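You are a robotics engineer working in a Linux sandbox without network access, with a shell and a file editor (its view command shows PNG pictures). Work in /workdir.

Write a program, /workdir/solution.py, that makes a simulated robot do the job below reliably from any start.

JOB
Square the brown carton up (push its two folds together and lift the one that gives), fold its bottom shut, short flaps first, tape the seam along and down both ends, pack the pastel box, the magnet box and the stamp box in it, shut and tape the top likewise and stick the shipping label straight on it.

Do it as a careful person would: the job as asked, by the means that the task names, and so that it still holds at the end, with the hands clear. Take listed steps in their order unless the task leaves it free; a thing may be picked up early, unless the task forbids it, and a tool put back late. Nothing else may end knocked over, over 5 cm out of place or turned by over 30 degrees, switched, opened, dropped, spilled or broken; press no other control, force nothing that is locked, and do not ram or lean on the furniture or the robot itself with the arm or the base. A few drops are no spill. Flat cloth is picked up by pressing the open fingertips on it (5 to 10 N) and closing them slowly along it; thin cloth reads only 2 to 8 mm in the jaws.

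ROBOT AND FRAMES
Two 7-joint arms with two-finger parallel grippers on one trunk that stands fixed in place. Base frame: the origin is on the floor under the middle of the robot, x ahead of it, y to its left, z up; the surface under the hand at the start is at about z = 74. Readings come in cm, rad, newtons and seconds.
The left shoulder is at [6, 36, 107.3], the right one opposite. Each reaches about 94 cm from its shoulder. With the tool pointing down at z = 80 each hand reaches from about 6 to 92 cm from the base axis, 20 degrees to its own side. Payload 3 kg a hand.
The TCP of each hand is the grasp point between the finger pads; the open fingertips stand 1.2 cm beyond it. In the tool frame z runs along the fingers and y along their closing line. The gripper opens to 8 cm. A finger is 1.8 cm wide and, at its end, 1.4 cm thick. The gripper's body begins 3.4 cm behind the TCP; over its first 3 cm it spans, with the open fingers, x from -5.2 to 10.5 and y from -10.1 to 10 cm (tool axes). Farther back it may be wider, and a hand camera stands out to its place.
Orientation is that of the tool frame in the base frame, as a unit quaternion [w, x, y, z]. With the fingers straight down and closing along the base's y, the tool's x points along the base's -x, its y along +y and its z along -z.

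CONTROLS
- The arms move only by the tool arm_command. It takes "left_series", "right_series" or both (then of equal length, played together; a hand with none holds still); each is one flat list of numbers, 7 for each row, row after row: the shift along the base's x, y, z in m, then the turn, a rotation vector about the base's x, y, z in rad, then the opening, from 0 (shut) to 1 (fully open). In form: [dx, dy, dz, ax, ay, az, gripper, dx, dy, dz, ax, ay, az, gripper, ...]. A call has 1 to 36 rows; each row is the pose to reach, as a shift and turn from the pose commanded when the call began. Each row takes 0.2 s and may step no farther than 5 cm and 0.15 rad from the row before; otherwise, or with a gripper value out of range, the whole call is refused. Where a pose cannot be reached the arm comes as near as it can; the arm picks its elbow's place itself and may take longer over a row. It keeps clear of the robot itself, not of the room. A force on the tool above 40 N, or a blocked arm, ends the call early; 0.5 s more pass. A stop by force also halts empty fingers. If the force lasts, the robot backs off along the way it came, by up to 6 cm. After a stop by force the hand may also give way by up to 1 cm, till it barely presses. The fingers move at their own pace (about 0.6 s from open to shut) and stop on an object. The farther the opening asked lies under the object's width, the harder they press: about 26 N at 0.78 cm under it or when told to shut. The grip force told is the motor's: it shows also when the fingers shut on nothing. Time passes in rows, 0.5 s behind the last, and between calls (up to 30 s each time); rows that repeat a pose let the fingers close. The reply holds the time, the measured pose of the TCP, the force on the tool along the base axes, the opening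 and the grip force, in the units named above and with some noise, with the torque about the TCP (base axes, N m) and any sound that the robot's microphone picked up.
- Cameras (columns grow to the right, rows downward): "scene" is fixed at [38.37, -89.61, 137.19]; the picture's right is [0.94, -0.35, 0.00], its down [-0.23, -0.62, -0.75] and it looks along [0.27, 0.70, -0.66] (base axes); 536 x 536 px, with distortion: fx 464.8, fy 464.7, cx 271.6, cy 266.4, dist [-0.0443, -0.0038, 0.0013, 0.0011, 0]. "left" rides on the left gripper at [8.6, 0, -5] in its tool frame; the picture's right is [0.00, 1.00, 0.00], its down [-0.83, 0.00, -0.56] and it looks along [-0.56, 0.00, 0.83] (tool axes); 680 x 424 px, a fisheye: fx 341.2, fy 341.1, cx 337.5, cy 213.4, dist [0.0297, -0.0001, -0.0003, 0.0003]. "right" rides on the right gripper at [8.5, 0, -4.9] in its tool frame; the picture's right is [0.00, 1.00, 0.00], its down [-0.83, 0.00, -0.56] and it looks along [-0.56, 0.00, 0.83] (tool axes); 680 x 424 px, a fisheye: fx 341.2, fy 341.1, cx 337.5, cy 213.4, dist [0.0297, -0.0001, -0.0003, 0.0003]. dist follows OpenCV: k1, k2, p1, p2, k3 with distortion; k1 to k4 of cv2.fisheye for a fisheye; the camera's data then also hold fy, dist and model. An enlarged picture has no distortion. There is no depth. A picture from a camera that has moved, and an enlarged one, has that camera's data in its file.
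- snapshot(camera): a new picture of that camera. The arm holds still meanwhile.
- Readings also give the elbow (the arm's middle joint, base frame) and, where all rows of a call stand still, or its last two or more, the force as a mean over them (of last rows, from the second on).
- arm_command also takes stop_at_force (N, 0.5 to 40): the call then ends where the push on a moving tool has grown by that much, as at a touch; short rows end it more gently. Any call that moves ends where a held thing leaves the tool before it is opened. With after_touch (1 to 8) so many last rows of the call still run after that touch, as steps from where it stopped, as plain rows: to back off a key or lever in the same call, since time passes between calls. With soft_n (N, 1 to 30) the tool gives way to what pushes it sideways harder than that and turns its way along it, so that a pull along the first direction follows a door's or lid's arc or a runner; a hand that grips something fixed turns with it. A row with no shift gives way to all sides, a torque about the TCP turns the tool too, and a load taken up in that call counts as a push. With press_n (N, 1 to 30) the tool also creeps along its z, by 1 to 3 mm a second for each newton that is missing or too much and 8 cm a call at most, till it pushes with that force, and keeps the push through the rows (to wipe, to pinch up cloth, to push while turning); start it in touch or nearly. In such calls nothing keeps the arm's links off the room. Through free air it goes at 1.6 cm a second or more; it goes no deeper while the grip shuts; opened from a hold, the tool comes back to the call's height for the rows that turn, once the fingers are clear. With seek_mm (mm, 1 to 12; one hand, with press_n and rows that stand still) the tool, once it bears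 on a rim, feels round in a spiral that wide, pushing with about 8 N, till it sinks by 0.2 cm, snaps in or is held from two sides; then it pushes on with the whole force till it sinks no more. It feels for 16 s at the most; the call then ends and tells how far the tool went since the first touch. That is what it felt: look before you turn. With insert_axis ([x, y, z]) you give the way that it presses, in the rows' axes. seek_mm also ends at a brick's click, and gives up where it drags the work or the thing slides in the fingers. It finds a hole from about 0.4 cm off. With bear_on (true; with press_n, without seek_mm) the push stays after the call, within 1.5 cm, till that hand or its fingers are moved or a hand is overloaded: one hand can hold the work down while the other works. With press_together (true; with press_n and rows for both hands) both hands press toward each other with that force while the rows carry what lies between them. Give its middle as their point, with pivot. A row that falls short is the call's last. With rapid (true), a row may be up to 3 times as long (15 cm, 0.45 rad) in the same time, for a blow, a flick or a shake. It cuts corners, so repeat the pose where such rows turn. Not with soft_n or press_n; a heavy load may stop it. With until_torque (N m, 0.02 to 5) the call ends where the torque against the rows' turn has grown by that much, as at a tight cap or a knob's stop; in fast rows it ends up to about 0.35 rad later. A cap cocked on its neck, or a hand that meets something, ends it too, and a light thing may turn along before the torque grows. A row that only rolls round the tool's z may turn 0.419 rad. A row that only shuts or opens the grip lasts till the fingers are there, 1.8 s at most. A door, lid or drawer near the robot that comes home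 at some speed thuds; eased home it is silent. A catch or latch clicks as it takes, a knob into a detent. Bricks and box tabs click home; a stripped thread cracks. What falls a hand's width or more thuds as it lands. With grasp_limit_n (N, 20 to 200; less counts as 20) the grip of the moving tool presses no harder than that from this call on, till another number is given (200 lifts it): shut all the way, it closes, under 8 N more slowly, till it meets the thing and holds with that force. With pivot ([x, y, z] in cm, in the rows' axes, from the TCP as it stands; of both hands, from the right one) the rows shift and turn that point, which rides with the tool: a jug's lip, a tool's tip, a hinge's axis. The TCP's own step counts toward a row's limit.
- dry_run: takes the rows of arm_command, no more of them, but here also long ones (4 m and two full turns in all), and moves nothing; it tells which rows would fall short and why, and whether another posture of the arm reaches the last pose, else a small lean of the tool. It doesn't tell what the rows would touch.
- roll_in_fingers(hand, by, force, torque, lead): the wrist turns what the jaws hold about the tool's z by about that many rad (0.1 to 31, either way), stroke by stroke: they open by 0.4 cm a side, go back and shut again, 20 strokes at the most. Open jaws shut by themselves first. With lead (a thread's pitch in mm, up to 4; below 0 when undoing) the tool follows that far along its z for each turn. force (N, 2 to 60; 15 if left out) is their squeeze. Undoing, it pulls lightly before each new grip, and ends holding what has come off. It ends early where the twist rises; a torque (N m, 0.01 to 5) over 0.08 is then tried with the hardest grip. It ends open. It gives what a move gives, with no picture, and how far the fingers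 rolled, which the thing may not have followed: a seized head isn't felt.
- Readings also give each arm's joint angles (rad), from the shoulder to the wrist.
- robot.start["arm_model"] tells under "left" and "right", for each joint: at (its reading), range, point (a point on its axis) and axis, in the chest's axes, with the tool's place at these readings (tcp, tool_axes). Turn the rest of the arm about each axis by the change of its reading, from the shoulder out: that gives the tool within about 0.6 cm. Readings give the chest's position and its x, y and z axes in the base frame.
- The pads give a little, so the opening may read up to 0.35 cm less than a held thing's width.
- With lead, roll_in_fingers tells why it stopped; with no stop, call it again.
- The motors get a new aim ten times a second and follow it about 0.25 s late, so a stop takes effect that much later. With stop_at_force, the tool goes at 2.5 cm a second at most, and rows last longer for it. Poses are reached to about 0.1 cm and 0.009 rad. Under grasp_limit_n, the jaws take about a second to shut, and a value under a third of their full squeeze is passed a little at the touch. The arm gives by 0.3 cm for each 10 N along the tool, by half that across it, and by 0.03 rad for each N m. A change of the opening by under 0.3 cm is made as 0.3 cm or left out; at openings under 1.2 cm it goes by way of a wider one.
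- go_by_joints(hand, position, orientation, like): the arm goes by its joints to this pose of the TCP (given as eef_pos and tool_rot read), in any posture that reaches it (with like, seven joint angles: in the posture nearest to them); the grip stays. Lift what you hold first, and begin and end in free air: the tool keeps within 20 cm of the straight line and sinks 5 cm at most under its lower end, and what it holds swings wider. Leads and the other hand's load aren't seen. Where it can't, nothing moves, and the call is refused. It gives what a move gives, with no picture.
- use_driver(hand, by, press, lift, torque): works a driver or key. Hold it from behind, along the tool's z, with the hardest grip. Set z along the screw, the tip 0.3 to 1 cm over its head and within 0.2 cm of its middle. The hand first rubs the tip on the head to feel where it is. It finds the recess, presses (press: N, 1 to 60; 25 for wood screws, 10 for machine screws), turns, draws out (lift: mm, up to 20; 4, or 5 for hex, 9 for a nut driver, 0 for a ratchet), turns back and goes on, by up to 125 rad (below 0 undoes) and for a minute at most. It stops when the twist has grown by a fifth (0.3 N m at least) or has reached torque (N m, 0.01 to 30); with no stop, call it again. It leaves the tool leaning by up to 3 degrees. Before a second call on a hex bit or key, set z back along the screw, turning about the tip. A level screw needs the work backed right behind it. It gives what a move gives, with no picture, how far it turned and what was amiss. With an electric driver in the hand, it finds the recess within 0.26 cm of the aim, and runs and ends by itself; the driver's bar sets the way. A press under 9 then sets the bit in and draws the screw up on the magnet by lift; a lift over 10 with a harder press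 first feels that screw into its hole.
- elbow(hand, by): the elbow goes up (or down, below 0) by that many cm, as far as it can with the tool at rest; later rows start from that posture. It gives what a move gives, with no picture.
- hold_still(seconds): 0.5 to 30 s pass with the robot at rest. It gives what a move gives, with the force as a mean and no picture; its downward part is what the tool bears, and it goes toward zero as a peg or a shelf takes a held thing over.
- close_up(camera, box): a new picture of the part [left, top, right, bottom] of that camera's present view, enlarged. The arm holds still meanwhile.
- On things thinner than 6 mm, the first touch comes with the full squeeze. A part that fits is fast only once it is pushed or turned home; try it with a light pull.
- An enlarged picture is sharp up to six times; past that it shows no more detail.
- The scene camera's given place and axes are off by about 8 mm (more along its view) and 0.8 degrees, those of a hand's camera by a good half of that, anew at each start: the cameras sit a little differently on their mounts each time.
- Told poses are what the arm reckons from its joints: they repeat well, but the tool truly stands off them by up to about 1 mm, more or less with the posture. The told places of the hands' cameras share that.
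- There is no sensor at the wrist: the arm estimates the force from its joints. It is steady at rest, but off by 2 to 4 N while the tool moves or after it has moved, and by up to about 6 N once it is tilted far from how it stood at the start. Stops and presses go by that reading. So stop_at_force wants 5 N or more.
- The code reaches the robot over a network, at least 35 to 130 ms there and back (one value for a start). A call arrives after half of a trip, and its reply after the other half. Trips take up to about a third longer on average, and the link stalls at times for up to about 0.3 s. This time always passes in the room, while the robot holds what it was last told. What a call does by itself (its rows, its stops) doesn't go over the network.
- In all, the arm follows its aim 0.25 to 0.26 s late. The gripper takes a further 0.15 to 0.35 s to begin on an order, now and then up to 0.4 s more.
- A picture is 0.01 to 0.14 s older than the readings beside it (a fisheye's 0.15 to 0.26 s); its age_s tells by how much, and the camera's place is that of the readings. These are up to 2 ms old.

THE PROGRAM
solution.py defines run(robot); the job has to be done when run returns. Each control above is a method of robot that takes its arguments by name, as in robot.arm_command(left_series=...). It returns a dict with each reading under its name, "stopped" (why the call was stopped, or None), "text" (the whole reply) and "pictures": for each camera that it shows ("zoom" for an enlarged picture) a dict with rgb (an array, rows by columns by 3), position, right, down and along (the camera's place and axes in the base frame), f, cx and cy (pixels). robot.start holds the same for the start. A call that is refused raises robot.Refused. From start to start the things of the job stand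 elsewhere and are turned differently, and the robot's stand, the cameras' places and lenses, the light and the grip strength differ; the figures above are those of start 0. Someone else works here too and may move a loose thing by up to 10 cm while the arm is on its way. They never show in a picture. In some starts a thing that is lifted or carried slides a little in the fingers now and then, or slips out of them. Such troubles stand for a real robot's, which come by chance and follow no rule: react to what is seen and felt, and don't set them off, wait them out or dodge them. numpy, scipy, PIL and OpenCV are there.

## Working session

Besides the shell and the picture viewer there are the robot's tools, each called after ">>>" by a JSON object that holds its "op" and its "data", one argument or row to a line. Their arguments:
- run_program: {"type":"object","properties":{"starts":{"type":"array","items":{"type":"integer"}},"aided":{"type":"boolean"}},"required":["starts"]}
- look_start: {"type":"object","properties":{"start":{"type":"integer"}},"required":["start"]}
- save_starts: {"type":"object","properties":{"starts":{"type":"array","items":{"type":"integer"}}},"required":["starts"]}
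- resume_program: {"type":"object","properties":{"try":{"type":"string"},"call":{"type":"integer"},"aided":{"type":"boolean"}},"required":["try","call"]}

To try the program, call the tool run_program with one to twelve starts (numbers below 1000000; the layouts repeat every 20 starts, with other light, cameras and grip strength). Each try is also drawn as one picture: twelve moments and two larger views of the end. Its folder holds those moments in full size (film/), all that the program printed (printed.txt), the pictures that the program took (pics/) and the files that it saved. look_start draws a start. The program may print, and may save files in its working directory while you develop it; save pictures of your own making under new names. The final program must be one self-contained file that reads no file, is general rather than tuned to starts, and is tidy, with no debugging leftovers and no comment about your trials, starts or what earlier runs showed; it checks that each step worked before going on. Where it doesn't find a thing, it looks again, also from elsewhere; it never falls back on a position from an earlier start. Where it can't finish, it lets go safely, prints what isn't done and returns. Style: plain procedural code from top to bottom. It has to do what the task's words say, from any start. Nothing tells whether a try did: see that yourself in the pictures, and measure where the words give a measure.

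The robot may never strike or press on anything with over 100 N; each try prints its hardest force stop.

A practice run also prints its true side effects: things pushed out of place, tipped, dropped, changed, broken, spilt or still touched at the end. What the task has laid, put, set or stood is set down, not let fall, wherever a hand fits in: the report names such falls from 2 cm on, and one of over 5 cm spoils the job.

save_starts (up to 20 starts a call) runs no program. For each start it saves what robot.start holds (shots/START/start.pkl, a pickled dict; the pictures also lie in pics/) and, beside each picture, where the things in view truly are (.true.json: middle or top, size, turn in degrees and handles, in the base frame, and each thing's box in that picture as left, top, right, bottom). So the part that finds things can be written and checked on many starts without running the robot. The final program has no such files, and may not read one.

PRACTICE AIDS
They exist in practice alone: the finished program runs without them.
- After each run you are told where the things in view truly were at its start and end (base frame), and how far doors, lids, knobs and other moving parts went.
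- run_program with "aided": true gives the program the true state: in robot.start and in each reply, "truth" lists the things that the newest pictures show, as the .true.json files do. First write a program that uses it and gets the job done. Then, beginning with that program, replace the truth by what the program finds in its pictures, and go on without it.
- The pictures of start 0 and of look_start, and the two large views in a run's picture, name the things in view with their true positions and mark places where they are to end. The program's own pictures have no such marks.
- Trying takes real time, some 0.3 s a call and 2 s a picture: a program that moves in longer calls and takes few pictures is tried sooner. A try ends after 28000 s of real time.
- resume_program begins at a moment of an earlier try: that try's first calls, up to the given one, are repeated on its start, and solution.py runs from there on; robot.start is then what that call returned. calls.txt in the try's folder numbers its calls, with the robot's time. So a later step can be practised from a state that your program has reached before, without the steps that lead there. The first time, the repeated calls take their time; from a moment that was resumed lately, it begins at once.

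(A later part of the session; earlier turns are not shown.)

>>> {"op": "run_program", "data": {
  "starts": [100,101,102,103,106,108,109,111,117,118],
  "aided": true
}}

```text
start 100: the program ran to its end; ended at 901 s after 539 calls; force stops 0; side effects: parcel gun is still touched; picture: runs/088_start100/film.png
truly, at the start (base frame, cm): brown carton middle [61.0, -26.5, 74.2], turned -90.0 degrees; pastel box middle [48.6, -7.0, 75.3], turned 79.0 degrees; brown carton inside top [56.6, -26.5, 81.8], turned -90.0 degrees; magnet box middle [56.2, 10.5, 75.6], turned -86.0 degrees; stamp box middle [58.4, -8.4, 75.8], turned 36.0 degrees; shipping label middle [72.0, 2.5, 81.5], turned -90.0 degrees; brown carton front bottom flap middle [52.1, -26.5, 74.2], turned to 0.0 degrees (shut 90.0, open 0.0); brown carton left bottom flap middle [52.5, -23.0, 74.8], turned to 0.0 degrees (shut 90.0, open 0.0); brown carton back bottom flap middle [52.1, -41.5, 75.1], turned to 0.0 degrees (shut 90.0, open 0.0); label feeder middle [74.6, 2.5, 77.7], turned -90.0 degrees; brown carton right bottom flap middle [52.5, -45.0, 74.4], turned to -0.0 degrees (shut 90.0, open 0.0); brown carton left wall middle [61.0, -23.0, 74.8], turned to 2.0 degrees (shut 90.0, open 0.0); brown carton back wall middle [61.0, -41.5, 75.1], turned to 178.0 degrees (shut 90.0, open 0.0); brown carton right wall middle [61.0, -45.0, 74.4], turned to 2.0 degrees (shut 90.0, open 0.0); brown carton left top flap middle [69.5, -23.0, 74.8], turned to 0.0 degrees (shut 90.0, open 0.0); brown carton front top flap middle [69.9, -26.5, 74.2], turned to 0.0 degrees (shut 90.0, open 0.0)
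truly, at the end (base frame, cm): brown carton middle [60.0, -16.0, 86.6], turned -150.0 degrees; pastel box middle [48.6, -7.0, 75.3], turned 79.0 degrees; brown carton inside top [63.8, -22.7, 91.1], turned -150.0 degrees; magnet box middle [56.2, 10.5, 75.6], turned -86.0 degrees; stamp box middle [58.7, -7.6, 75.8], turned 34.0 degrees; shipping label middle [72.0, 2.5, 81.5], turned -90.0 degrees; red tape gun middle [56.8, -60.2, 78.6], turned 78.0 degrees; brown carton back wall middle [67.4, -29.5, 86.6], turned to 91.4 degrees (shut 90.0, open 0.0); brown carton back top flap middle [67.3, -29.5, 77.8], turned to 1.3 degrees (shut 90.0, open 0.0); brown carton right wall middle [54.0, -28.4, 86.6], turned to 88.6 degrees (shut 90.0, open 0.0); brown carton right top flap middle [54.0, -28.4, 78.2], turned to -0.0 degrees (shut 90.0, open 0.0); brown carton right bottom flap middle [57.3, -26.5, 91.0], turned to 95.0 degrees (shut 90.0, open 0.0); brown carton back bottom flap middle [65.5, -26.2, 91.7], turned to 90.5 degrees (shut 90.0, open 0.0); brown carton front bottom flap middle [61.9, -19.4, 91.7], turned to 90.5 degrees (shut 90.0, open 0.0); carton leaflet middle [95.9, -34.0, 87.3], turned -90.0 degrees; brown carton front top flap middle [60.0, -16.1, 77.8], turned to 0.3 degrees (shut 90.0, open 0.0)
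truly, parts that move: brown carton front bottom flap turns from 90 (shut) to 0 (open) degrees: 0 at the start, 0 to 90.6 on the way, 90.5 at the end; brown carton left bottom flap turns from 90 (shut) to 0 (open) degrees: 0 at the start, -1.5 to 158.5 on the way, 94.1 at the end; brown carton back bottom flap turns from 90 (shut) to 0 (open) degrees: 0 at the start, -1.8 to 90.6 on the way, 90.5 at the end; brown carton right bottom flap turns from 90 (shut) to 0 (open) degrees: -0 at the start, -0.8 to 160.4 on the way, 95 at the end; brown carton left wall turns from 90 (shut) to 0 (open) degrees: 2 at the start, 2 to 109.4 on the way, 88.6 at the end; brown carton back wall turns from 90 (shut) to 0 (open) degrees: 178 at the start, 70.6 to 178 on the way, 91.4 at the end; brown carton right wall turns from 90 (shut) to 0 (open) degrees: 2 at the start, 2 to 109.4 on the way, 88.6 at the end; brown carton left top flap turns from 90 (shut) to 0 (open) degrees: 0 at the start, 0 to 0 on the way, -0 at the end
FAILED at call 539 tape_bottom>seal>fetch_gun>take_gun <run_path>.Failed: the tape gun could not be taken raise Failed('the tape gun could not be taken')

start 101: the program ran to its end; ended at 1262 s after 787 calls; force stops 0; side effects: none; picture: runs/088_start101/film.png
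truly, at the start (base frame, cm): brown carton middle [68.6, -13.9, 74.2], turned -77.0 degrees; pastel box middle [55.9, 23.7, 75.3], turned -50.0 degrees; brown carton inside top [64.2, -14.9, 81.8], turned -77.0 degrees; magnet box middle [55.1, 3.5, 75.6], turned 3.0 degrees; stamp box middle [64.9, 4.0, 75.8], turned -136.0 degrees; shipping label middle [71.9, 20.2, 81.5], turned -59.0 degrees; label feeder middle [74.1, 21.5, 77.7], turned -59.0 degrees; brown carton back bottom flap middle [63.3, -30.6, 75.1], turned to 0.0 degrees (shut 90.0, open 0.0); brown carton front bottom flap middle [59.9, -16.0, 74.2], turned to 0.0 degrees (shut 90.0, open 0.0); brown carton left bottom flap middle [59.5, -12.4, 74.8], turned to 0.0 degrees (shut 90.0, open 0.0); brown carton back wall middle [72.0, -28.5, 75.1], turned to 178.0 degrees (shut 90.0, open 0.0); brown carton left wall middle [67.8, -10.5, 74.8], turned to 2.0 degrees (shut 90.0, open 0.0); red tape gun middle [62.9, -50.6, 76.9], turned 10.0 degrees
truly, at the end (base frame, cm): brown carton middle [60.9, -14.3, 79.2], turned 0.0 degrees; shipping label middle [60.6, -18.9, 84.5], turned -90.0 degrees; brown carton front top flap middle [60.9, -18.1, 84.3], turned to 90.7 degrees (shut 90.0, open 0.0); brown carton back top flap middle [61.1, -25.9, 84.3], turned to 90.3 degrees (shut 90.0, open 0.0); brown carton back wall middle [61.0, -29.7, 79.2], turned to 90.7 degrees (shut 90.0, open 0.0); brown carton left top flap middle [53.6, -21.9, 83.5], turned to 96.7 degrees (shut 90.0, open 0.0); red tape gun middle [63.5, -50.3, 76.9], turned 10.0 degrees; brown carton right top flap middle [68.4, -22.1, 83.6], turned to 95.2 degrees (shut 90.0, open 0.0); brown carton left wall middle [49.8, -22.0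, 79.2], turned to 89.3 degrees (shut 90.0, open 0.0); brown carton front bottom flap middle [60.9, -18.1, 74.2], turned to 90.0 degrees (shut 90.0, open 0.0); brown carton right wall middle [72.2, -22.0, 79.2], turned to 89.3 degrees (shut 90.0, open 0.0); label feeder middle [74.0, 21.5, 77.7], turned -59.0 degrees
truly, parts that move: brown carton back bottom flap turns from 90 (shut) to 0 (open) degrees: 0 at the start, -1.8 to 90.7 on the way, 90 at the end; brown carton front bottom flap turns from 90 (shut) to 0 (open) degrees: 0 at the start, 0 to 90.8 on the way, 90 at the end; brown carton left bottom flap turns from 90 (shut) to 0 (open) degrees: 0 at the start, -0.8 to 159.9 on the way, 91.6 at the end; brown carton back wall turns from 90 (shut) to 0 (open) degrees: 178 at the start, 71.4 to 178 on the way, 90.7 at the end; brown carton left wall turns from 90 (shut) to 0 (open) degrees: 2 at the start, 2 to 108.6 on the way, 89.3 at the end; brown carton left top flap turns from 90 (shut) to 0 (open) degrees: 0 at the start, -36.7 to 161.4 on the way, 96.7 at the end; brown carton back top flap turns from 90 (shut) to 0 (open) degrees: -0 at the start, -122 to 90.7 on the way, 90.3 at the end; brown carton front top flap turns from 90 (shut) to 0 (open) degrees: 0 at the start, -125.2 to 90.7 on the way, 90.7 at the end
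== end at call 787 t=1262

start 102: the program ran to its end; ended at 961 s after 611 calls; force stops 0; side effects: none; picture: runs/088_start102/film.png
truly, at the start (base frame, cm): brown carton middle [66.5, -19.9, 74.2], turned -98.0 degrees; pastel box middle [56.4, 0.9, 75.3], turned -178.0 degrees; brown carton inside top [62.1, -19.2, 81.8], turned -98.0 degrees; magnet box middle [54.5, 11.5, 75.6], turned 116.0 degrees; stamp box middle [80.7, -0.2, 75.8], turned 51.0 degrees; shipping label middle [78.7, 15.3, 81.5], turned -106.0 degrees; brown carton back bottom flap middle [55.5, -33.4, 75.1], turned to 0.0 degrees (shut 90.0, open 0.0); brown carton front bottom flap middle [57.7, -18.6, 74.2], turned to 0.0 degrees (shut 90.0, open 0.0); brown carton right bottom flap middle [55.4, -36.9, 74.4], turned to -0.0 degrees (shut 90.0, open 0.0); brown carton left bottom flap middle [58.6, -15.2, 74.8], turned to 0.0 degrees (shut 90.0, open 0.0); brown carton back wall middle [64.3, -34.7, 75.1], turned to 178.0 degrees (shut 90.0, open 0.0); label feeder middle [81.2, 14.5, 77.7], turned -106.0 degrees; brown carton right wall middle [63.8, -38.2, 74.4], turned to 2.0 degrees (shut 90.0, open 0.0); brown carton left wall middle [67.0, -16.4, 74.8], turned to 2.0 degrees (shut 90.0, open 0.0); brown carton back top flap middle [73.1, -36.0, 75.1], turned to 0.0 degrees (shut 90.0, open 0.0); brown carton right top flap middle [72.2, -39.4, 74.4], turned to -0.0 degrees (shut 90.0, open 0.0)
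truly, at the end (base frame, cm): brown carton middle [68.0, -15.8, 86.6], turned -145.0 degrees; pastel box middle [56.4, 0.9, 75.3], turned -178.0 degrees; brown carton inside top [72.4, -22.1, 91.1], turned -145.0 degrees; magnet box middle [54.5, 11.5, 75.6], turned 116.0 degrees; stamp box middle [80.7, -0.2, 75.8], turned 51.0 degrees; shipping label middle [78.7, 15.3, 81.5], turned -106.0 degrees; brown carton right bottom flap middle [66.2, -26.6, 90.9], turned to 95.9 degrees (shut 90.0, open 0.0); brown carton right wall middle [63.1, -28.7, 86.6], turned to 87.7 degrees (shut 90.0, open 0.0); brown carton back bottom flap middle [74.2, -25.6, 91.7], turned to 90.2 degrees (shut 90.0, open 0.0); brown carton left bottom flap middle [78.1, -17.9, 91.0], turned to 94.8 degrees (shut 90.0, open 0.0); brown carton left wall middle [81.3, -15.8, 86.6], turned to 87.7 degrees (shut 90.0, open 0.0); brown carton back wall middle [76.4, -28.7, 86.6], turned to 92.3 degrees (shut 90.0, open 0.0); brown carton front bottom flap middle [70.2, -18.9, 91.7], turned to 90.5 degrees (shut 90.0, open 0.0); label feeder middle [81.2, 14.5, 77.7], turned -106.0 degrees; brown carton right top flap middle [63.1, -28.7, 78.1], turned to -0.0 degrees (shut 90.0, open 0.0); red tape gun middle [67.8, -55.7, 76.9], turned 10.0 degrees
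truly, parts that move: brown carton back bottom flap turns from 90 (shut) to 0 (open) degrees: 0 at the start, -1.7 to 90.5 on the way, 90.2 at the end; brown carton front bottom flap turns from 90 (shut) to 0 (open) degrees: 0 at the start, 0 to 90.5 on the way, 90.5 at the end; brown carton right bottom flap turns from 90 (shut) to 0 (open) degrees: -0 at the start, -0.5 to 162.5 on the way, 95.9 at the end; brown carton left bottom flap turns from 90 (shut) to 0 (open) degrees: 0 at the start, -1.5 to 160.2 on the way, 94.8 at the end; brown carton back wall turns from 90 (shut) to 0 (open) degrees: 178 at the start, 70.9 to 178 on the way, 92.3 at the end; brown carton right wall turns from 90 (shut) to 0 (open) degrees: 2 at the start, 2 to 109.1 on the way, 87.7 at the end; brown carton left wall turns from 90 (shut) to 0 (open) degrees: 2 at the start, 2 to 109.1 on the way, 87.7 at the end; brown carton back top flap turns from 90 (shut) to 0 (open) degrees: 0 at the start, -0.3 to 4.1 on the way, 2.5 at the end
FAILED at call 611 tape_bottom>seal <run_path>.Failed: the seam could not be taped raise Failed('the seam could not be taped')

start 103: the program ran to its end; ended at 953 s after 608 calls; force stops 0; side effects: none; picture: runs/088_start103/film.png
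truly, at the start (base frame, cm): brown carton middle [46.0, -14.9, 74.2], turned -78.0 degrees; pastel box middle [57.1, 16.8, 75.3], turned 81.0 degrees; brown carton inside top [41.6, -15.9, 81.8], turned -78.0 degrees; magnet box middle [59.1, 1.0, 75.6], turned 179.0 degrees; stamp box middle [70.8, -4.3, 75.8], turned 145.0 degrees; shipping label middle [69.0, 11.1, 81.5], turned -93.0 degrees; label feeder middle [71.6, 11.0, 77.7], turned -93.0 degrees; brown carton back top flap middle [57.8, -27.6, 75.1], turned to 0.0 degrees (shut 90.0, open 0.0); brown carton back wall middle [49.2, -29.5, 75.1], turned to 178.0 degrees (shut 90.0, open 0.0); brown carton right top flap middle [58.2, -31.1, 74.4], turned to -0.0 degrees (shut 90.0, open 0.0); brown carton right wall middle [49.9, -33.0, 74.4], turned to 2.0 degrees (shut 90.0, open 0.0); brown carton back bottom flap middle [40.5, -31.4, 75.1], turned to 0.0 degrees (shut 90.0, open 0.0); brown carton front top flap middle [54.6, -13.0, 74.2], turned to 0.0 degrees (shut 90.0, open 0.0); brown carton right bottom flap middle [41.6, -34.8, 74.4], turned to -0.0 degrees (shut 90.0, open 0.0); brown carton left top flap middle [53.5, -9.6, 74.8], turned to 0.0 degrees (shut 90.0, open 0.0); carton leaflet middle [84.3, -32.1, 87.3], turned -94.0 degrees
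truly, at the end (base frame, cm): brown carton middle [62.6, -11.5, 86.6], turned -138.0 degrees; pastel box middle [57.1, 16.8, 75.3], turned 81.0 degrees; brown carton inside top [67.7, -17.2, 91.1], turned -138.0 degrees; magnet box middle [59.1, 1.0, 75.6], turned 179.0 degrees; stamp box middle [71.9, -2.1, 75.8], turned 152.0 degrees; shipping label middle [69.0, 11.1, 81.5], turned -93.0 degrees; brown carton right bottom flap middle [62.1, -22.4, 91.0], turned to 94.9 degrees (shut 90.0, open 0.0); brown carton right wall middle [59.1, -24.9, 86.6], turned to 87.7 degrees (shut 90.0, open 0.0); brown carton back bottom flap middle [69.8, -20.5, 91.7], turned to 90.2 degrees (shut 90.0, open 0.0); brown carton left bottom flap middle [72.9, -12.3, 91.0], turned to 95.5 degrees (shut 90.0, open 0.0); brown carton left wall middle [75.8, -9.9, 86.6], turned to 87.7 degrees (shut 90.0, open 0.0); brown carton back wall middle [72.4, -23.3, 86.6], turned to 92.3 degrees (shut 90.0, open 0.0); brown carton front bottom flap middle [65.1, -14.3, 91.7], turned to 90.4 degrees (shut 90.0, open 0.0); label feeder middle [71.6, 11.0, 77.7], turned -93.0 degrees; brown carton right top flap middle [59.1, -24.8, 78.2], turned to -0.0 degrees (shut 90.0, open 0.0); brown carton left top flap middle [75.7, -10.0, 78.2], turned to 1.3 degrees (shut 90.0, open 0.0)
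truly, parts that move: brown carton back top flap turns from 90 (shut) to 0 (open) degrees: 0 at the start, -0.1 to 3.5 on the way, 2.9 at the end; brown carton back wall turns from 90 (shut) to 0 (open) degrees: 178 at the start, 70.9 to 178 on the way, 92.3 at the end; brown carton right top flap turns from 90 (shut) to 0 (open) degrees: -0 at the start, -0 to -0 on the way, -0 at the end; brown carton right wall turns from 90 (shut) to 0 (open) degrees: 2 at the start, 2 to 109.1 on the way, 87.7 at the end; brown carton back bottom flap turns from 90 (shut) to 0 (open) degrees: 0 at the start, -1.7 to 90.5 on the way, 90.2 at the end; brown carton front top flap turns from 90 (shut) to 0 (open) degrees: 0 at the start, -2.7 to 6.4 on the way, 0.7 at the end; brown carton right bottom flap turns from 90 (shut) to 0 (open) degrees: -0 at the start, -0.8 to 160.6 on the way, 94.9 at the end; brown carton left top flap turns from 90 (shut) to 0 (open) degrees: 0 at the start, 0 to 1.9 on the way, 1.3 at the end
FAILED at call 608 tape_bottom>seal <run_path>.Failed: the seam could not be taped raise Failed('the seam could not be taped')

start 106: the program ran to its end; ended at 933 s after 567 calls; force stops 0; side effects: none; picture: runs/088_start106/film.png
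truly, at the start (base frame, cm): brown carton middle [45.4, -12.0, 74.2], turned -110.0 degrees; pastel box middle [35.2, 10.2, 75.3], turned -95.0 degrees; brown carton inside top [41.2, -10.5, 81.8], turned -110.0 degrees; magnet box middle [46.0, 6.9, 75.6], turned -137.0 degrees; stamp box middle [68.7, 3.5, 75.8], turned -47.0 degrees; shipping label middle [59.5, 16.8, 81.5], turned -89.0 degrees; label feeder middle [62.1, 16.8, 77.7], turned -89.0 degrees; brown carton back top flap middle [48.7, -29.1, 75.1], turned to 0.0 degrees (shut 90.0, open 0.0); brown carton back wall middle [40.4, -26.1, 75.1], turned to 178.0 degrees (shut 90.0, open 0.0); brown carton front top flap middle [53.7, -15.0, 74.2], turned to 0.0 degrees (shut 90.0, open 0.0); brown carton back bottom flap middle [32.0, -23.2, 75.1], turned to 0.0 degrees (shut 90.0, open 0.0); brown carton left top flap middle [54.6, -11.5, 74.8], turned to 0.0 degrees (shut 90.0, open 0.0); carton leaflet middle [79.7, -33.1, 87.3], turned -96.0 degrees; brown carton left wall middle [46.6, -8.7, 74.8], turned to 2.0 degrees (shut 90.0, open 0.0); red tape gun middle [47.9, -55.6, 76.9], turned 10.0 degrees; brown carton front bottom flap middle [37.0, -9.0, 74.2], turned to 0.0 degrees (shut 90.0, open 0.0)
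truly, at the end (base frame, cm): brown carton middle [62.7, -9.4, 86.6], turned -140.0 degrees; pastel box middle [35.2, 10.2, 75.3], turned -95.0 degrees; brown carton inside top [67.7, -15.3, 91.1], turned -140.0 degrees; magnet box middle [45.9, 7.0, 75.6], turned -139.0 degrees; stamp box middle [68.7, 3.5, 75.8], turned -47.0 degrees; shipping label middle [59.5, 16.8, 81.5], turned -89.0 degrees; brown carton right bottom flap middle [61.9, -20.3, 91.0], turned to 95.5 degrees (shut 90.0, open 0.0); brown carton front bottom flap middle [65.2, -12.3, 91.7], turned to 90.4 degrees (shut 90.0, open 0.0); brown carton back bottom flap middle [69.7, -18.6, 91.7], turned to 90.4 degrees (shut 90.0, open 0.0); brown carton left bottom flap middle [73.0, -10.6, 91.0], turned to 95.2 degrees (shut 90.0, open 0.0); brown carton right wall middle [58.9, -22.7, 86.6], turned to 87.5 degrees (shut 90.0, open 0.0); brown carton back wall middle [72.2, -21.5, 86.6], turned to 92.5 degrees (shut 90.0, open 0.0); brown carton left wall middle [76.0, -8.2, 86.6], turned to 87.5 degrees (shut 90.0, open 0.0); label feeder middle [62.1, 16.8, 77.7], turned -89.0 degrees; carton leaflet middle [84.6, -33.9, 87.3], turned -107.0 degrees; brown carton right top flap middle [58.9, -22.7, 78.2], turned to -0.0 degrees (shut 90.0, open 0.0)
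truly, parts that move: brown carton back top flap turns from 90 (shut) to 0 (open) degrees: 0 at the start, -0.3 to 3.2 on the way, 0.9 at the end; brown carton back wall turns from 90 (shut) to 0 (open) degrees: 178 at the start, 71.3 to 178 on the way, 92.5 at the end; brown carton front top flap turns from 90 (shut) to 0 (open) degrees: 0 at the start, -1.9 to 10.4 on the way, 1.6 at the end; brown carton back bottom flap turns from 90 (shut) to 0 (open) degrees: 0 at the start, -1.7 to 90.5 on the way, 90.4 at the end; brown carton left top flap turns from 90 (shut) to 0 (open) degrees: 0 at the start, 0 to 2 on the way, 1.2 at the end; brown carton left wall turns from 90 (shut) to 0 (open) degrees: 2 at the start, 2 to 108.7 on the way, 87.5 at the end; brown carton front bottom flap turns from 90 (shut) to 0 (open) degrees: 0 at the start, 0 to 90.5 on the way, 90.4 at the end; brown carton left bottom flap turns from 90 (shut) to 0 (open) degrees: 0 at the start, -0.4 to 160.6 on the way, 95.2 at the end
FAILED at call 566 tape_bottom>seal <run_path>.Failed: the seam could not be taped raise Failed('the seam could not be taped')

start 108: the program ran to its end; ended at 432 s after 264 calls; force stops 0; side effects: none; picture: runs/088_start108/film.png
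truly, at the start (base frame, cm): brown carton middle [66.3, -23.8, 74.2], turned -80.0 degrees; pastel box middle [49.0, -0.8, 75.3], turned -114.0 degrees; brown carton inside top [62.0, -24.6, 81.8], turned -80.0 degrees; magnet box middle [82.3, -2.8, 75.6], turned -77.0 degrees; stamp box middle [66.1, -5.0, 75.8], turned -25.0 degrees; shipping label middle [68.6, 13.4, 81.5], turned -100.0 degrees; brown carton back bottom flap middle [60.2, -40.1, 75.1], turned to 0.0 degrees (shut 90.0, open 0.0); brown carton right bottom flap middle [61.2, -43.5, 74.4], turned to -0.0 degrees (shut 90.0, open 0.0); brown carton front bottom flap middle [57.6, -25.3, 74.2], turned to 0.0 degrees (shut 90.0, open 0.0); brown carton left bottom flap middle [57.4, -21.8, 74.8], turned to 0.0 degrees (shut 90.0, open 0.0); brown carton back wall middle [69.0, -38.6, 75.1], turned to 178.0 degrees (shut 90.0, open 0.0); brown carton right wall middle [69.6, -42.0, 74.4], turned to 2.0 degrees (shut 90.0, open 0.0); brown carton left wall middle [65.7, -20.3, 74.8], turned to 2.0 degrees (shut 90.0, open 0.0); red tape gun middle [62.9, -60.6, 76.9], turned 10.0 degrees; brown carton back top flap middle [77.7, -37.0, 75.1], turned to 0.0 degrees (shut 90.0, open 0.0); brown carton right top flap middle [77.9, -40.5, 74.4], turned to -0.0 degrees (shut 90.0, open 0.0)
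truly, at the end (base frame, cm): brown carton middle [-9.2, -35.8, 5.2], turned 12.0 degrees; pastel box middle [49.0, -0.8, 75.3], turned -114.0 degrees; brown carton inside top [-7.5, -43.4, 0.9], turned 12.0 degrees; magnet box middle [82.3, -2.8, 75.6], turned -77.0 degrees; stamp box middle [66.2, -4.1, 75.8], turned -27.0 degrees; shipping label middle [68.6, 13.4, 81.5], turned -100.0 degrees; label feeder middle [71.1, 13.0, 77.7], turned -100.0 degrees; red tape gun middle [64.0, -60.2, 76.9], turned 9.0 degrees
truly, parts that move: brown carton back bottom flap turns from 90 (shut) to 0 (open) degrees: 0 at the start, -1.8 to 90.6 on the way, 90.5 at the end; brown carton right bottom flap turns from 90 (shut) to 0 (open) degrees: -0 at the start, -1.3 to 162 on the way, 96.3 at the end; brown carton front bottom flap turns from 90 (shut) to 0 (open) degrees: 0 at the start, 0 to 90.5 on the way, 90.5 at the end; brown carton left bottom flap turns from 90 (shut) to 0 (open) degrees: 0 at the start, -1.3 to 157.8 on the way, 93.7 at the end; brown carton back wall turns from 90 (shut) to 0 (open) degrees: 178 at the start, 71 to 178 on the way, 91.9 at the end; brown carton right wall turns from 90 (shut) to 0 (open) degrees: 2 at the start, 2 to 109 on the way, 88.1 at the end; brown carton left wall turns from 90 (shut) to 0 (open) degrees: 2 at the start, 2 to 109 on the way, 88.1 at the end; brown carton back top flap turns from 90 (shut) to 0 (open) degrees: 0 at the start, 0 to 3.6 on the way, 3.6 at the end
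FAILED at call 264 tape_bottom>seal>look_at_carton>search>need <run_path>.Failed: the standing carton was not found

start 109: the program ran to its end; ended at 537 s after 351 calls; force stops 1, the hardest at 46 N; side effects: none; picture: runs/088_start109/film.png
truly, at the start (base frame, cm): brown carton middle [48.6, -16.7, 74.2], turned -102.0 degrees; pastel box middle [40.9, 2.9, 75.3], turned 172.0 degrees; brown carton inside top [44.2, -15.7, 81.8], turned -102.0 degrees; magnet box middle [41.7, 13.3, 75.6], turned 80.0 degrees; stamp box middle [52.5, 6.2, 75.8], turned -83.0 degrees; shipping label middle [63.8, 10.7, 81.5], turned -97.0 degrees; brown carton back top flap middle [54.1, -33.2, 75.1], turned to 0.0 degrees (shut 90.0, open 0.0); brown carton back wall middle [45.4, -31.3, 75.1], turned to 178.0 degrees (shut 90.0, open 0.0); brown carton front top flap middle [57.3, -18.5, 74.2], turned to 0.0 degrees (shut 90.0, open 0.0); brown carton right top flap middle [53.0, -36.5, 74.4], turned to -0.0 degrees (shut 90.0, open 0.0); brown carton left top flap middle [57.6, -15.0, 74.8], turned to 0.0 degrees (shut 90.0, open 0.0); brown carton right wall middle [44.7, -34.8, 74.4], turned to 2.0 degrees (shut 90.0, open 0.0); brown carton left wall middle [49.3, -13.2, 74.8], turned to 2.0 degrees (shut 90.0, open 0.0); carton leaflet middle [79.9, -29.4, 87.3], turned -99.0 degrees; brown carton back bottom flap middle [36.8, -29.5, 75.1], turned to 0.0 degrees (shut 90.0, open 0.0); brown carton right bottom flap middle [36.4, -33.0, 74.4], turned to -0.0 degrees (shut 90.0, open 0.0)
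truly, at the end (base frame, cm): brown carton middle [27.8, -26.8, 86.6], turned -147.0 degrees; pastel box middle [40.9, 2.9, 75.3], turned 172.0 degrees; brown carton inside top [32.0, -33.2, 91.1], turned -147.0 degrees; magnet box middle [41.7, 13.3, 75.6], turned 80.0 degrees; stamp box middle [52.5, 6.2, 75.8], turned -83.0 degrees; shipping label middle [63.8, 10.7, 81.5], turned -97.0 degrees; brown carton back bottom flap middle [33.5, -36.8, 91.7], turned to 90.5 degrees (shut 90.0, open 0.0); brown carton left bottom flap middle [37.8, -29.2, 91.0], turned to 94.9 degrees (shut 90.0, open 0.0); brown carton back wall middle [35.6, -40.0, 86.6], turned to 92.5 degrees (shut 90.0, open 0.0); brown carton left wall middle [41.1, -27.3, 86.6], turned to 87.5 degrees (shut 90.0, open 0.0); brown carton front bottom flap middle [29.9, -30.0, 91.7], turned to 90.4 degrees (shut 90.0, open 0.0); brown carton right bottom flap middle [25.6, -37.5, 90.9], turned to 96.3 degrees (shut 90.0, open 0.0); red tape gun middle [48.6, -55.2, 76.9], turned 11.0 degrees; label feeder middle [66.4, 10.4, 77.7], turned -97.0 degrees; brown carton back top flap middle [35.6, -40.0, 77.8], turned to -0.1 degrees (shut 90.0, open 0.0); brown carton left top flap middle [41.0, -27.3, 78.2], turned to 1.2 degrees (shut 90.0, open 0.0)
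truly, parts that move: brown carton back top flap turns from 90 (shut) to 0 (open) degrees: 0 at the start, -0.1 to 3.1 on the way, -0.1 at the end; brown carton back wall turns from 90 (shut) to 0 (open) degrees: 178 at the start, 70.9 to 178 on the way, 92.5 at the end; brown carton front top flap turns from 90 (shut) to 0 (open) degrees: 0 at the start, -2.6 to 11.2 on the way, 0 at the end; brown carton right top flap turns from 90 (shut) to 0 (open) degrees: -0 at the start, -0 to -0 on the way, -0 at the end; brown carton left top flap turns from 90 (shut) to 0 (open) degrees: 0 at the start, 0 to 1.9 on the way, 1.2 at the end; brown carton right wall turns from 90 (shut) to 0 (open) degrees: 2 at the start, 2 to 109.1 on the way, 87.5 at the end; brown carton left wall turns from 90 (shut) to 0 (open) degrees: 2 at the start, 2 to 109.1 on the way, 87.5 at the end; brown carton back bottom flap turns from 90 (shut) to 0 (open) degrees: 0 at the start, -1.7 to 90.5 on the way, 90.5 at the end
FAILED at call 351 tape_bottom>seal>look_at_carton>search>need <run_path>.Failed: the standing carton was not found

start 111: the program ran to its end; ended at 1157 s after 701 calls; force stops 1, the hardest at 41 N; side effects: none; picture: runs/088_start111/film.png
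truly, at the start (base frame, cm): brown carton middle [44.5, -14.1, 74.2], turned -85.0 degrees; pastel box middle [34.7, 15.0, 75.3], turned -73.0 degrees; brown carton inside top [40.0, -14.5, 81.8], turned -85.0 degrees; magnet box middle [44.2, 8.7, 75.6], turned -115.0 degrees; stamp box middle [67.4, 9.9, 75.8], turned 20.0 degrees; shipping label middle [54.9, 23.4, 81.5], turned -70.0 degrees; label feeder middle [57.3, 24.3, 77.7], turned -70.0 degrees; brown carton back wall middle [45.7, -29.0, 75.1], turned to 178.0 degrees (shut 90.0, open 0.0); brown carton back top flap middle [54.6, -28.3, 75.1], turned to 0.0 degrees (shut 90.0, open 0.0); brown carton right wall middle [46.0, -32.6, 74.4], turned to 2.0 degrees (shut 90.0, open 0.0); brown carton right top flap middle [54.5, -31.8, 74.4], turned to -0.0 degrees (shut 90.0, open 0.0); brown carton back bottom flap middle [36.9, -29.8, 75.1], turned to 0.0 degrees (shut 90.0, open 0.0); brown carton front top flap middle [53.3, -13.4, 74.2], turned to 0.0 degrees (shut 90.0, open 0.0); brown carton right bottom flap middle [37.6, -33.2, 74.4], turned to -0.0 degrees (shut 90.0, open 0.0); brown carton left wall middle [44.2, -10.6, 74.8], turned to 2.0 degrees (shut 90.0, open 0.0); brown carton left top flap middle [52.7, -9.9, 74.8], turned to 0.0 degrees (shut 90.0, open 0.0)
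truly, at the end (base frame, cm): brown carton middle [63.9, -7.4, 86.6], turned 170.0 degrees; pastel box middle [34.7, 15.0, 75.3], turned -73.0 degrees; brown carton inside top [62.5, -14.9, 91.1], turned 170.0 degrees; magnet box middle [44.2, 8.7, 75.6], turned -115.0 degrees; stamp box middle [67.4, 9.9, 75.8], turned 20.0 degrees; shipping label middle [54.9, 23.4, 81.5], turned -70.0 degrees; brown carton back bottom flap middle [61.2, -18.6, 91.7], turned to 90.2 degrees (shut 90.0, open 0.0); brown carton front bottom flap middle [63.2, -11.1, 91.7], turned to 90.4 degrees (shut 90.0, open 0.0); brown carton back wall middle [60.5, -22.3, 86.6], turned to 92.5 degrees (shut 90.0, open 0.0); brown carton right bottom flap middle [54.9, -13.7, 90.9], turned to 95.9 degrees (shut 90.0, open 0.0); brown carton left bottom flap middle [69.5, -16.0, 91.0], turned to 94.7 degrees (shut 90.0, open 0.0); brown carton right wall middle [51.2, -12.8, 86.6], turned to 87.5 degrees (shut 90.0, open 0.0); brown carton left wall middle [73.2, -16.9, 86.6], turned to 87.5 degrees (shut 90.0, open 0.0); brown carton back top flap middle [60.5, -22.3, 77.8], turned to 0.6 degrees (shut 90.0, open 0.0); brown carton front top flap middle [63.9, -7.4, 77.8], turned to 0.9 degrees (shut 90.0, open 0.0); label feeder middle [57.3, 24.3, 77.7], turned -70.0 degrees
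truly, parts that move: brown carton back wall turns from 90 (shut) to 0 (open) degrees: 178 at the start, 71.1 to 178 on the way, 92.5 at the end; brown carton back top flap turns from 90 (shut) to 0 (open) degrees: 0 at the start, -0.3 to 3.5 on the way, 0.6 at the end; brown carton right wall turns from 90 (shut) to 0 (open) degrees: 2 at the start, 2 to 108.9 on the way, 87.5 at the end; brown carton right top flap turns from 90 (shut) to 0 (open) degrees: -0 at the start, -0 to -0 on the way, -0 at the end; brown carton back bottom flap turns from 90 (shut) to 0 (open) degrees: 0 at the start, -1.6 to 90.5 on the way, 90.2 at the end; brown carton front top flap turns from 90 (shut) to 0 (open) degrees: 0 at the start, -2.8 to 12.4 on the way, 0.9 at the end; brown carton right bottom flap turns from 90 (shut) to 0 (open) degrees: -0 at the start, -0.4 to 162.4 on the way, 95.9 at the end; brown carton left wall turns from 90 (shut) to 0 (open) degrees: 2 at the start, 2 to 108.9 on the way, 87.5 at the end
FAILED at call 701 turn_over>slide_carton <run_path>.Failed: the carton could not be slid to its place raise Failed('the carton could not be slid to its place')

start 117: the program ran to its end; ended at 524 s after 336 calls; force stops 0; side effects: none; picture: runs/088_start117/film.png
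truly, at the start (base frame, cm): brown carton middle [61.3, -25.1, 74.2], turned -91.0 degrees; pastel box middle [60.7, 10.1, 75.3], turned -90.0 degrees; brown carton inside top [56.8, -25.0, 81.8], turned -91.0 degrees; magnet box middle [57.4, -4.8, 75.6], turned 146.0 degrees; stamp box middle [67.8, -2.8, 75.8], turned -30.0 degrees; shipping label middle [69.3, 10.1, 81.5], turned -79.0 degrees; brown carton back wall middle [61.1, -40.0, 75.1], turned to 178.0 degrees (shut 90.0, open 0.0); brown carton back bottom flap middle [52.2, -40.0, 75.1], turned to 0.0 degrees (shut 90.0, open 0.0); brown carton right wall middle [61.1, -43.6, 74.4], turned to 2.0 degrees (shut 90.0, open 0.0); brown carton right bottom flap middle [52.6, -43.5, 74.4], turned to -0.0 degrees (shut 90.0, open 0.0); brown carton back top flap middle [70.0, -40.1, 75.1], turned to 0.0 degrees (shut 90.0, open 0.0); brown carton right top flap middle [69.6, -43.6, 74.4], turned to -0.0 degrees (shut 90.0, open 0.0); label feeder middle [71.8, 10.6, 77.7], turned -79.0 degrees; brown carton front bottom flap middle [52.4, -25.0, 74.2], turned to 0.0 degrees (shut 90.0, open 0.0); brown carton left wall middle [61.3, -21.5, 74.8], turned to 2.0 degrees (shut 90.0, open 0.0); brown carton left bottom flap middle [52.8, -21.5, 74.8], turned to 0.0 degrees (shut 90.0, open 0.0)
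truly, at the end (base frame, cm): brown carton middle [17.7, -28.6, 7.6], turned -37.0 degrees; pastel box middle [60.7, 10.1, 75.3], turned -90.0 degrees; brown carton inside top [12.4, -34.2, 3.2], turned -37.0 degrees; magnet box middle [57.4, -4.8, 75.6], turned 146.0 degrees; stamp box middle [67.8, -2.8, 75.8], turned -30.0 degrees; shipping label middle [69.3, 10.1, 81.5], turned -79.0 degrees; label feeder middle [71.8, 10.6, 77.7], turned -79.0 degrees
truly, parts that move: brown carton back wall turns from 90 (shut) to 0 (open) degrees: 178 at the start, 71 to 178 on the way, 91.5 at the end; brown carton back bottom flap turns from 90 (shut) to 0 (open) degrees: 0 at the start, -1.9 to 90.6 on the way, 90.5 at the end; brown carton right wall turns from 90 (shut) to 0 (open) degrees: 2 at the start, 2 to 109 on the way, 88.5 at the end; brown carton right bottom flap turns from 90 (shut) to 0 (open) degrees: -0 at the start, -0.5 to 161.7 on the way, 95.8 at the end; brown carton back top flap turns from 90 (shut) to 0 (open) degrees: 0 at the start, -0.3 to 3.3 on the way, 1.5 at the end; brown carton right top flap turns from 90 (shut) to 0 (open) degrees: -0 at the start, -0 to -0 on the way, -0 at the end; brown carton front bottom flap turns from 90 (shut) to 0 (open) degrees: 0 at the start, 0 to 90.6 on the way, 90.5 at the end; brown carton left wall turns from 90 (shut) to 0 (open) degrees: 2 at the start, 2 to 109 on the way, 88.5 at the end
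FAILED at call 336 tape_bottom>seal>look_at_carton>search>need <run_path>.Failed: the standing carton was not found

start 118: the program ran to its end; ended at 120 s after 68 calls; force stops 0; side effects: parcel back bottom is still touched; picture: runs/088_start118/film.png
truly, at the start (base frame, cm): brown carton middle [51.7, -7.2, 74.2], turned -95.0 degrees; pastel box middle [47.6, 14.7, 75.3], turned -78.0 degrees; brown carton inside top [47.2, -6.8, 81.8], turned -95.0 degrees; magnet box middle [58.7, 22.7, 75.6], turned 5.0 degrees; stamp box middle [68.0, 6.3, 75.8], turned 104.0 degrees; shipping label middle [72.7, 21.8, 81.5], turned -55.0 degrees; brown carton back wall middle [50.4, -22.1, 75.1], turned to 178.0 degrees (shut 90.0, open 0.0); brown carton back bottom flap middle [41.6, -21.4, 75.1], turned to 0.0 degrees (shut 90.0, open 0.0); brown carton right wall middle [50.2, -25.6, 74.4], turned to 2.0 degrees (shut 90.0, open 0.0); brown carton right bottom flap middle [41.7, -24.9, 74.4], turned to -0.0 degrees (shut 90.0, open 0.0); brown carton back top flap middle [59.3, -22.9, 75.1], turned to 0.0 degrees (shut 90.0, open 0.0); brown carton right top flap middle [58.6, -26.3, 74.4], turned to -0.0 degrees (shut 90.0, open 0.0); brown carton front bottom flap middle [42.8, -6.5, 74.2], turned to 0.0 degrees (shut 90.0, open 0.0); brown carton left wall middle [51.9, -3.7, 74.8], turned to 2.0 degrees (shut 90.0, open 0.0); brown carton left bottom flap middle [43.5, -3.0, 74.8], turned to 0.0 degrees (shut 90.0, open 0.0); brown carton front top flap middle [60.5, -7.9, 74.2], turned to 0.0 degrees (shut 90.0, open 0.0)
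truly, at the end (base frame, cm): brown carton middle [50.6, -15.4, 86.3], turned -97.0 degrees; pastel box middle [47.6, 14.7, 75.3], turned -78.0 degrees; brown carton inside top [54.8, -16.0, 94.2], turned -97.0 degrees; magnet box middle [58.7, 22.7, 75.6], turned 5.0 degrees; stamp box middle [68.0, 6.3, 75.8], turned 104.0 degrees; shipping label middle [72.7, 21.8, 81.5], turned -55.0 degrees; brown carton back bottom flap middle [57.1, -22.4, 101.3], turned to -0.7 degrees (shut 90.0, open 0.0); brown carton left bottom flap middle [53.2, -7.6, 97.4], turned to 0.0 degrees (shut 90.0, open 0.0); brown carton back wall middle [61.8, -22.9, 93.7], turned to 113.5 degrees (shut 90.0, open 0.0); brown carton right bottom flap middle [50.3, -29.8, 97.0], turned to -0.0 degrees (shut 90.0, open 0.0); brown carton front bottom flap middle [46.0, -14.9, 93.9], turned to 0.0 degrees (shut 90.0, open 0.0); brown carton left wall middle [57.7, -8.1, 90.2], turned to 66.5 degrees (shut 90.0, open 0.0); brown carton right wall middle [54.8, -30.2, 89.8], turned to 66.5 degrees (shut 90.0, open 0.0); brown carton back top flap middle [66.5, -23.4, 86.2], turned to 0.0 degrees (shut 90.0, open 0.0); brown carton left top flap middle [62.2, -8.5, 83.0], turned to 0.0 degrees (shut 90.0, open 0.0); brown carton front top flap middle [55.3, -15.9, 78.8], turned to 0.1 degrees (shut 90.0, open 0.0)
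truly, parts that move: brown carton back wall turns from 90 (shut) to 0 (open) degrees: 178 at the start, 71 to 178 on the way, 113.5 at the end; brown carton back bottom flap turns from 90 (shut) to 0 (open) degrees: 0 at the start, -0.7 to 0 on the way, -0.7 at the end; brown carton right wall turns from 90 (shut) to 0 (open) degrees: 2 at the start, 2 to 109 on the way, 66.5 at the end; brown carton right bottom flap turns from 90 (shut) to 0 (open) degrees: -0 at the start, -0 to -0 on the way, -0 at the end; brown carton back top flap turns from 90 (shut) to 0 (open) degrees: 0 at the start, 0 to 0 on the way, 0 at the end; brown carton right top flap turns from 90 (shut) to 0 (open) degrees: -0 at the start, -0 to -0 on the way, -0 at the end; brown carton front bottom flap turns from 90 (shut) to 0 (open) degrees: 0 at the start, 0 to 0.1 on the way, 0 at the end; brown carton left wall turns from 90 (shut) to 0 (open) degrees: 2 at the start, 2 to 109 on the way, 66.5 at the end
FAILED at call 68 stand_up>play>need <run_path>.Failed: a hand was stopped while standing the carton up
```

```bash
cd /workdir; ls runs | tail -20; wc -l src/*.py; cat dev/od.sh; cat dev/lg.sh; cat dev/b.sh; cat dev/final.sh
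```

```text
082_start115
083_start109
084_start102
084_start108
084_start114
085_start108
086_start108
087_start111
087_start117
087_start118
088_start100
088_start101
088_start102
088_start103
088_start106
088_start108
088_start109
088_start111
088_start117
088_start118
  283 src/a_base.py
  249 src/b_see.py
  207 src/c_find.py
   77 src/d_clear.py
  314 src/e_ways.py
  682 src/f_steps.py
   16 src/z_run.py
 1828 total
#!/bin/bash
# only the odd lines
/workdir/dev/lg.sh "$@" | grep -v " fs: \|best_\|find_lying\|seam_covered: True\|shows_inside: True\|heard: snap$\|find_box.*err \[-\?0[.0-9]*,-\?0[.0-9]*,\|find_gun: red ta \[\|SLID red" | awk '/^==/{h=$0;next}{if(h){print h;h=""};print}' | cut -c1-${W:-175}
#!/bin/bash
# condensed log: lg.sh run [from-step]
f=$(ls -d /workdir/runs/$1 /workdir/runs/$1* 2>/dev/null | awk "{print length, \$0}" | sort -n | head -1 | cut -d" " -f2)/log.txt
awk -v s="${2:-0}" -v e="${3:-99}" '/^== [0-9]/{on=($2>=s && $2<=e)} on' $f | grep -v "heard: rip\|^  File\|^    [a-z~^]\|^Traceback\|^     " | sed 's/find_standing/fs/; s/the commanded pose is now the measured one//; s/out of reach, approached as far as the arm can/OOR/; s/\.0\b//g; s/(1 is at the shoulder)//; s/(the readings are from after the stop).*//' | cut -c1-190
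#!/bin/bash
# usage: b.sh 'python body of run(robot)' [extra file]
cd /workdir; cat src/[a-y]_*.py dev/z_dev.py $2 > solution.py; printf 'def run(robot):\n    global VERBOSE, QUIET, ECHO\n    %s\n' "$1" >> solution.py; python3 -m py_compile solution.py && python3 -m pyflakes solution.py 2>/dev/null | head
#!/bin/bash
cd /workdir; cat src/[a-z]_*.py > solution.py; python3 -m py_compile solution.py && python3 -m pyflakes solution.py 2>/dev/null | head; wc -l solution.py
```

```bash
cd /workdir; grep -n "^def \|^[A-Z_, ]* = " src/f_steps.py | head -100; sed -n '/^ROLLER/,/^def end_ways/p' src/e_ways.py; sed -n '/^def end_ways/,/^def /p' src/e_ways.py
```

```text
5:HIGH = TABLE + 35           # a height at which the hands pass over everything
6:CARRYING = TABLE + 25       # and one at which a box or the tape gun does
7:ALL_ROUND = [down(yaw) @ rot(Y, lean) for yaw in range(0, 360, 45) for lean in (-20, 0, 20)]
10:def part(ways, first, last=None):
14:def play(ways, doing, **options):
18:def overhead(hand, way, height=HIGH):
26:def rise(*hands):
32:def hover(ways, height=HIGH):
49:def approach(ways):
56:def carry(hand, p, R, height=CARRYING):
72:def look_from_home():
77:def look_around(yaw, tilt, x, z):
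83:def search(find, what, pictures=()):
94:def look_at_carton(top, flaps, angle=None):
106:def press_to(hand, newtons):
113:def drag_path(start, goal, burden_at):
120:def drag(path, blocks, height, grips, opening, newtons, hands=HANDS):
138:def slide_carton(burden_at, yaw, top, flaps, walls):
140:    B = site(*S['carton'])
146:                B = path[-1]
157:def survey():
170:def look_at_lying():
180:def open_carton():
202:def stand_up():
218:def square_up():
241:def crease(ways, seconds):
248:def fold_short_flaps(top, flaps):
249:    B = site(*S['carton'])
258:def fold_bottom():
262:def hold_shut(B, top, flaps):
275:def check_gun():
280:def tip_gun(place, blocks):
289:def take_gun(top):
321:def turn_gun():
348:def return_gun():
358:def roll(B, top, *stages, push=0.0, lead=0.0, step=0.8, turn=3.5):
369:def tape_far_wall(B, top, free, firmness):
382:def tape_seam(B, top, weight, push):
398:def tape_near_wall(B, top, free, push, firmness):
409:def run_tape(B, top, firmness):
420:def taped(B, top):
429:def fetch_gun(top):
447:def seal(top, walls):
467:def tape_bottom():
471:def turn_over():
472:    B = slide_carton(tumbling_burden, -10, BOTTOM_UP, SHUT, BOTTOM_WALLS)[0]
484:def draw_box_clear(name, flaps):
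510:def look_for_box(name, pictures=()):
514:def open_top():
533:def take_box(name):
555:def lower_box(p, R):
563:def put_box(name):
580:def pack():
595:def fold_top():
606:def tape_top():
610:def take_label(B):
613:        L = site(*S['label'])
630:def lay_label(B):
645:def press_label(B, place):
657:def stick_label():
658:    B = slide_carton(labelling_burden, 0, TOP_UP, SHUT, TOP_WALLS)[0]
662:        B = look_at_carton(TOP_UP, SHUT)[0]
670:STEPS = [survey, open_carton, stand_up, square_up, fold_bottom, tape_bottom, turn_over, open_top, pack, fold_top, tape_top, stick_label]
673:def let_go():
ROLLER, HUB = V(14.1, -5.0, 2.9), V(3.65, 0.85, 5.45)       # in the tape gun's frame
# The roller's way: along the carton, over its top, and the gun's swing.
TAPE_NEAR = ((5, 8, 5), (16, 8, 5), (14.5, -5.3, 5))
TAPE_ROUND = ((-13.8, 1, 5), (-13.8, 0.6, 58), (-13.8, -0.6, 58), (-13.5, -0.6, 58))
TAPE_CUT = ((-13, -5.2, 58), (-13.5, -5.2, 22), (-18, -4.6, 22), (-18, 12, 22))


def gun_frame(B, top, x, up, swing, push=0.0):
    """The gun with its roller over the seam, pointing down but for a swing toward +x, and pushed on by so much."""
    R = rot(Y, -swing) @ np.column_stack([-Z, X, -Y])
    return to_base(B, V(x, 0, top + up) - R @ (ROLLER - X * push)), B[1] @ R


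def gun_way(G, opening=0):
    return way_in(G, V(-4.6, -1.75, 2.9), rot(Y, -16) @ down(0), opening)


def end_ways(B, top):
def end_ways(B, top):
    """Both hands where their cameras see the end walls."""
    return {'left': [way_in(B, V(21, 16, top + 17), rot(X, -10) @ down(-128), 8)],
            'right': [way_in(B, V(-19, -12, top + 17), down(32), 8)]}


def turning_way(x, y, yaw, face, opening=0):
```

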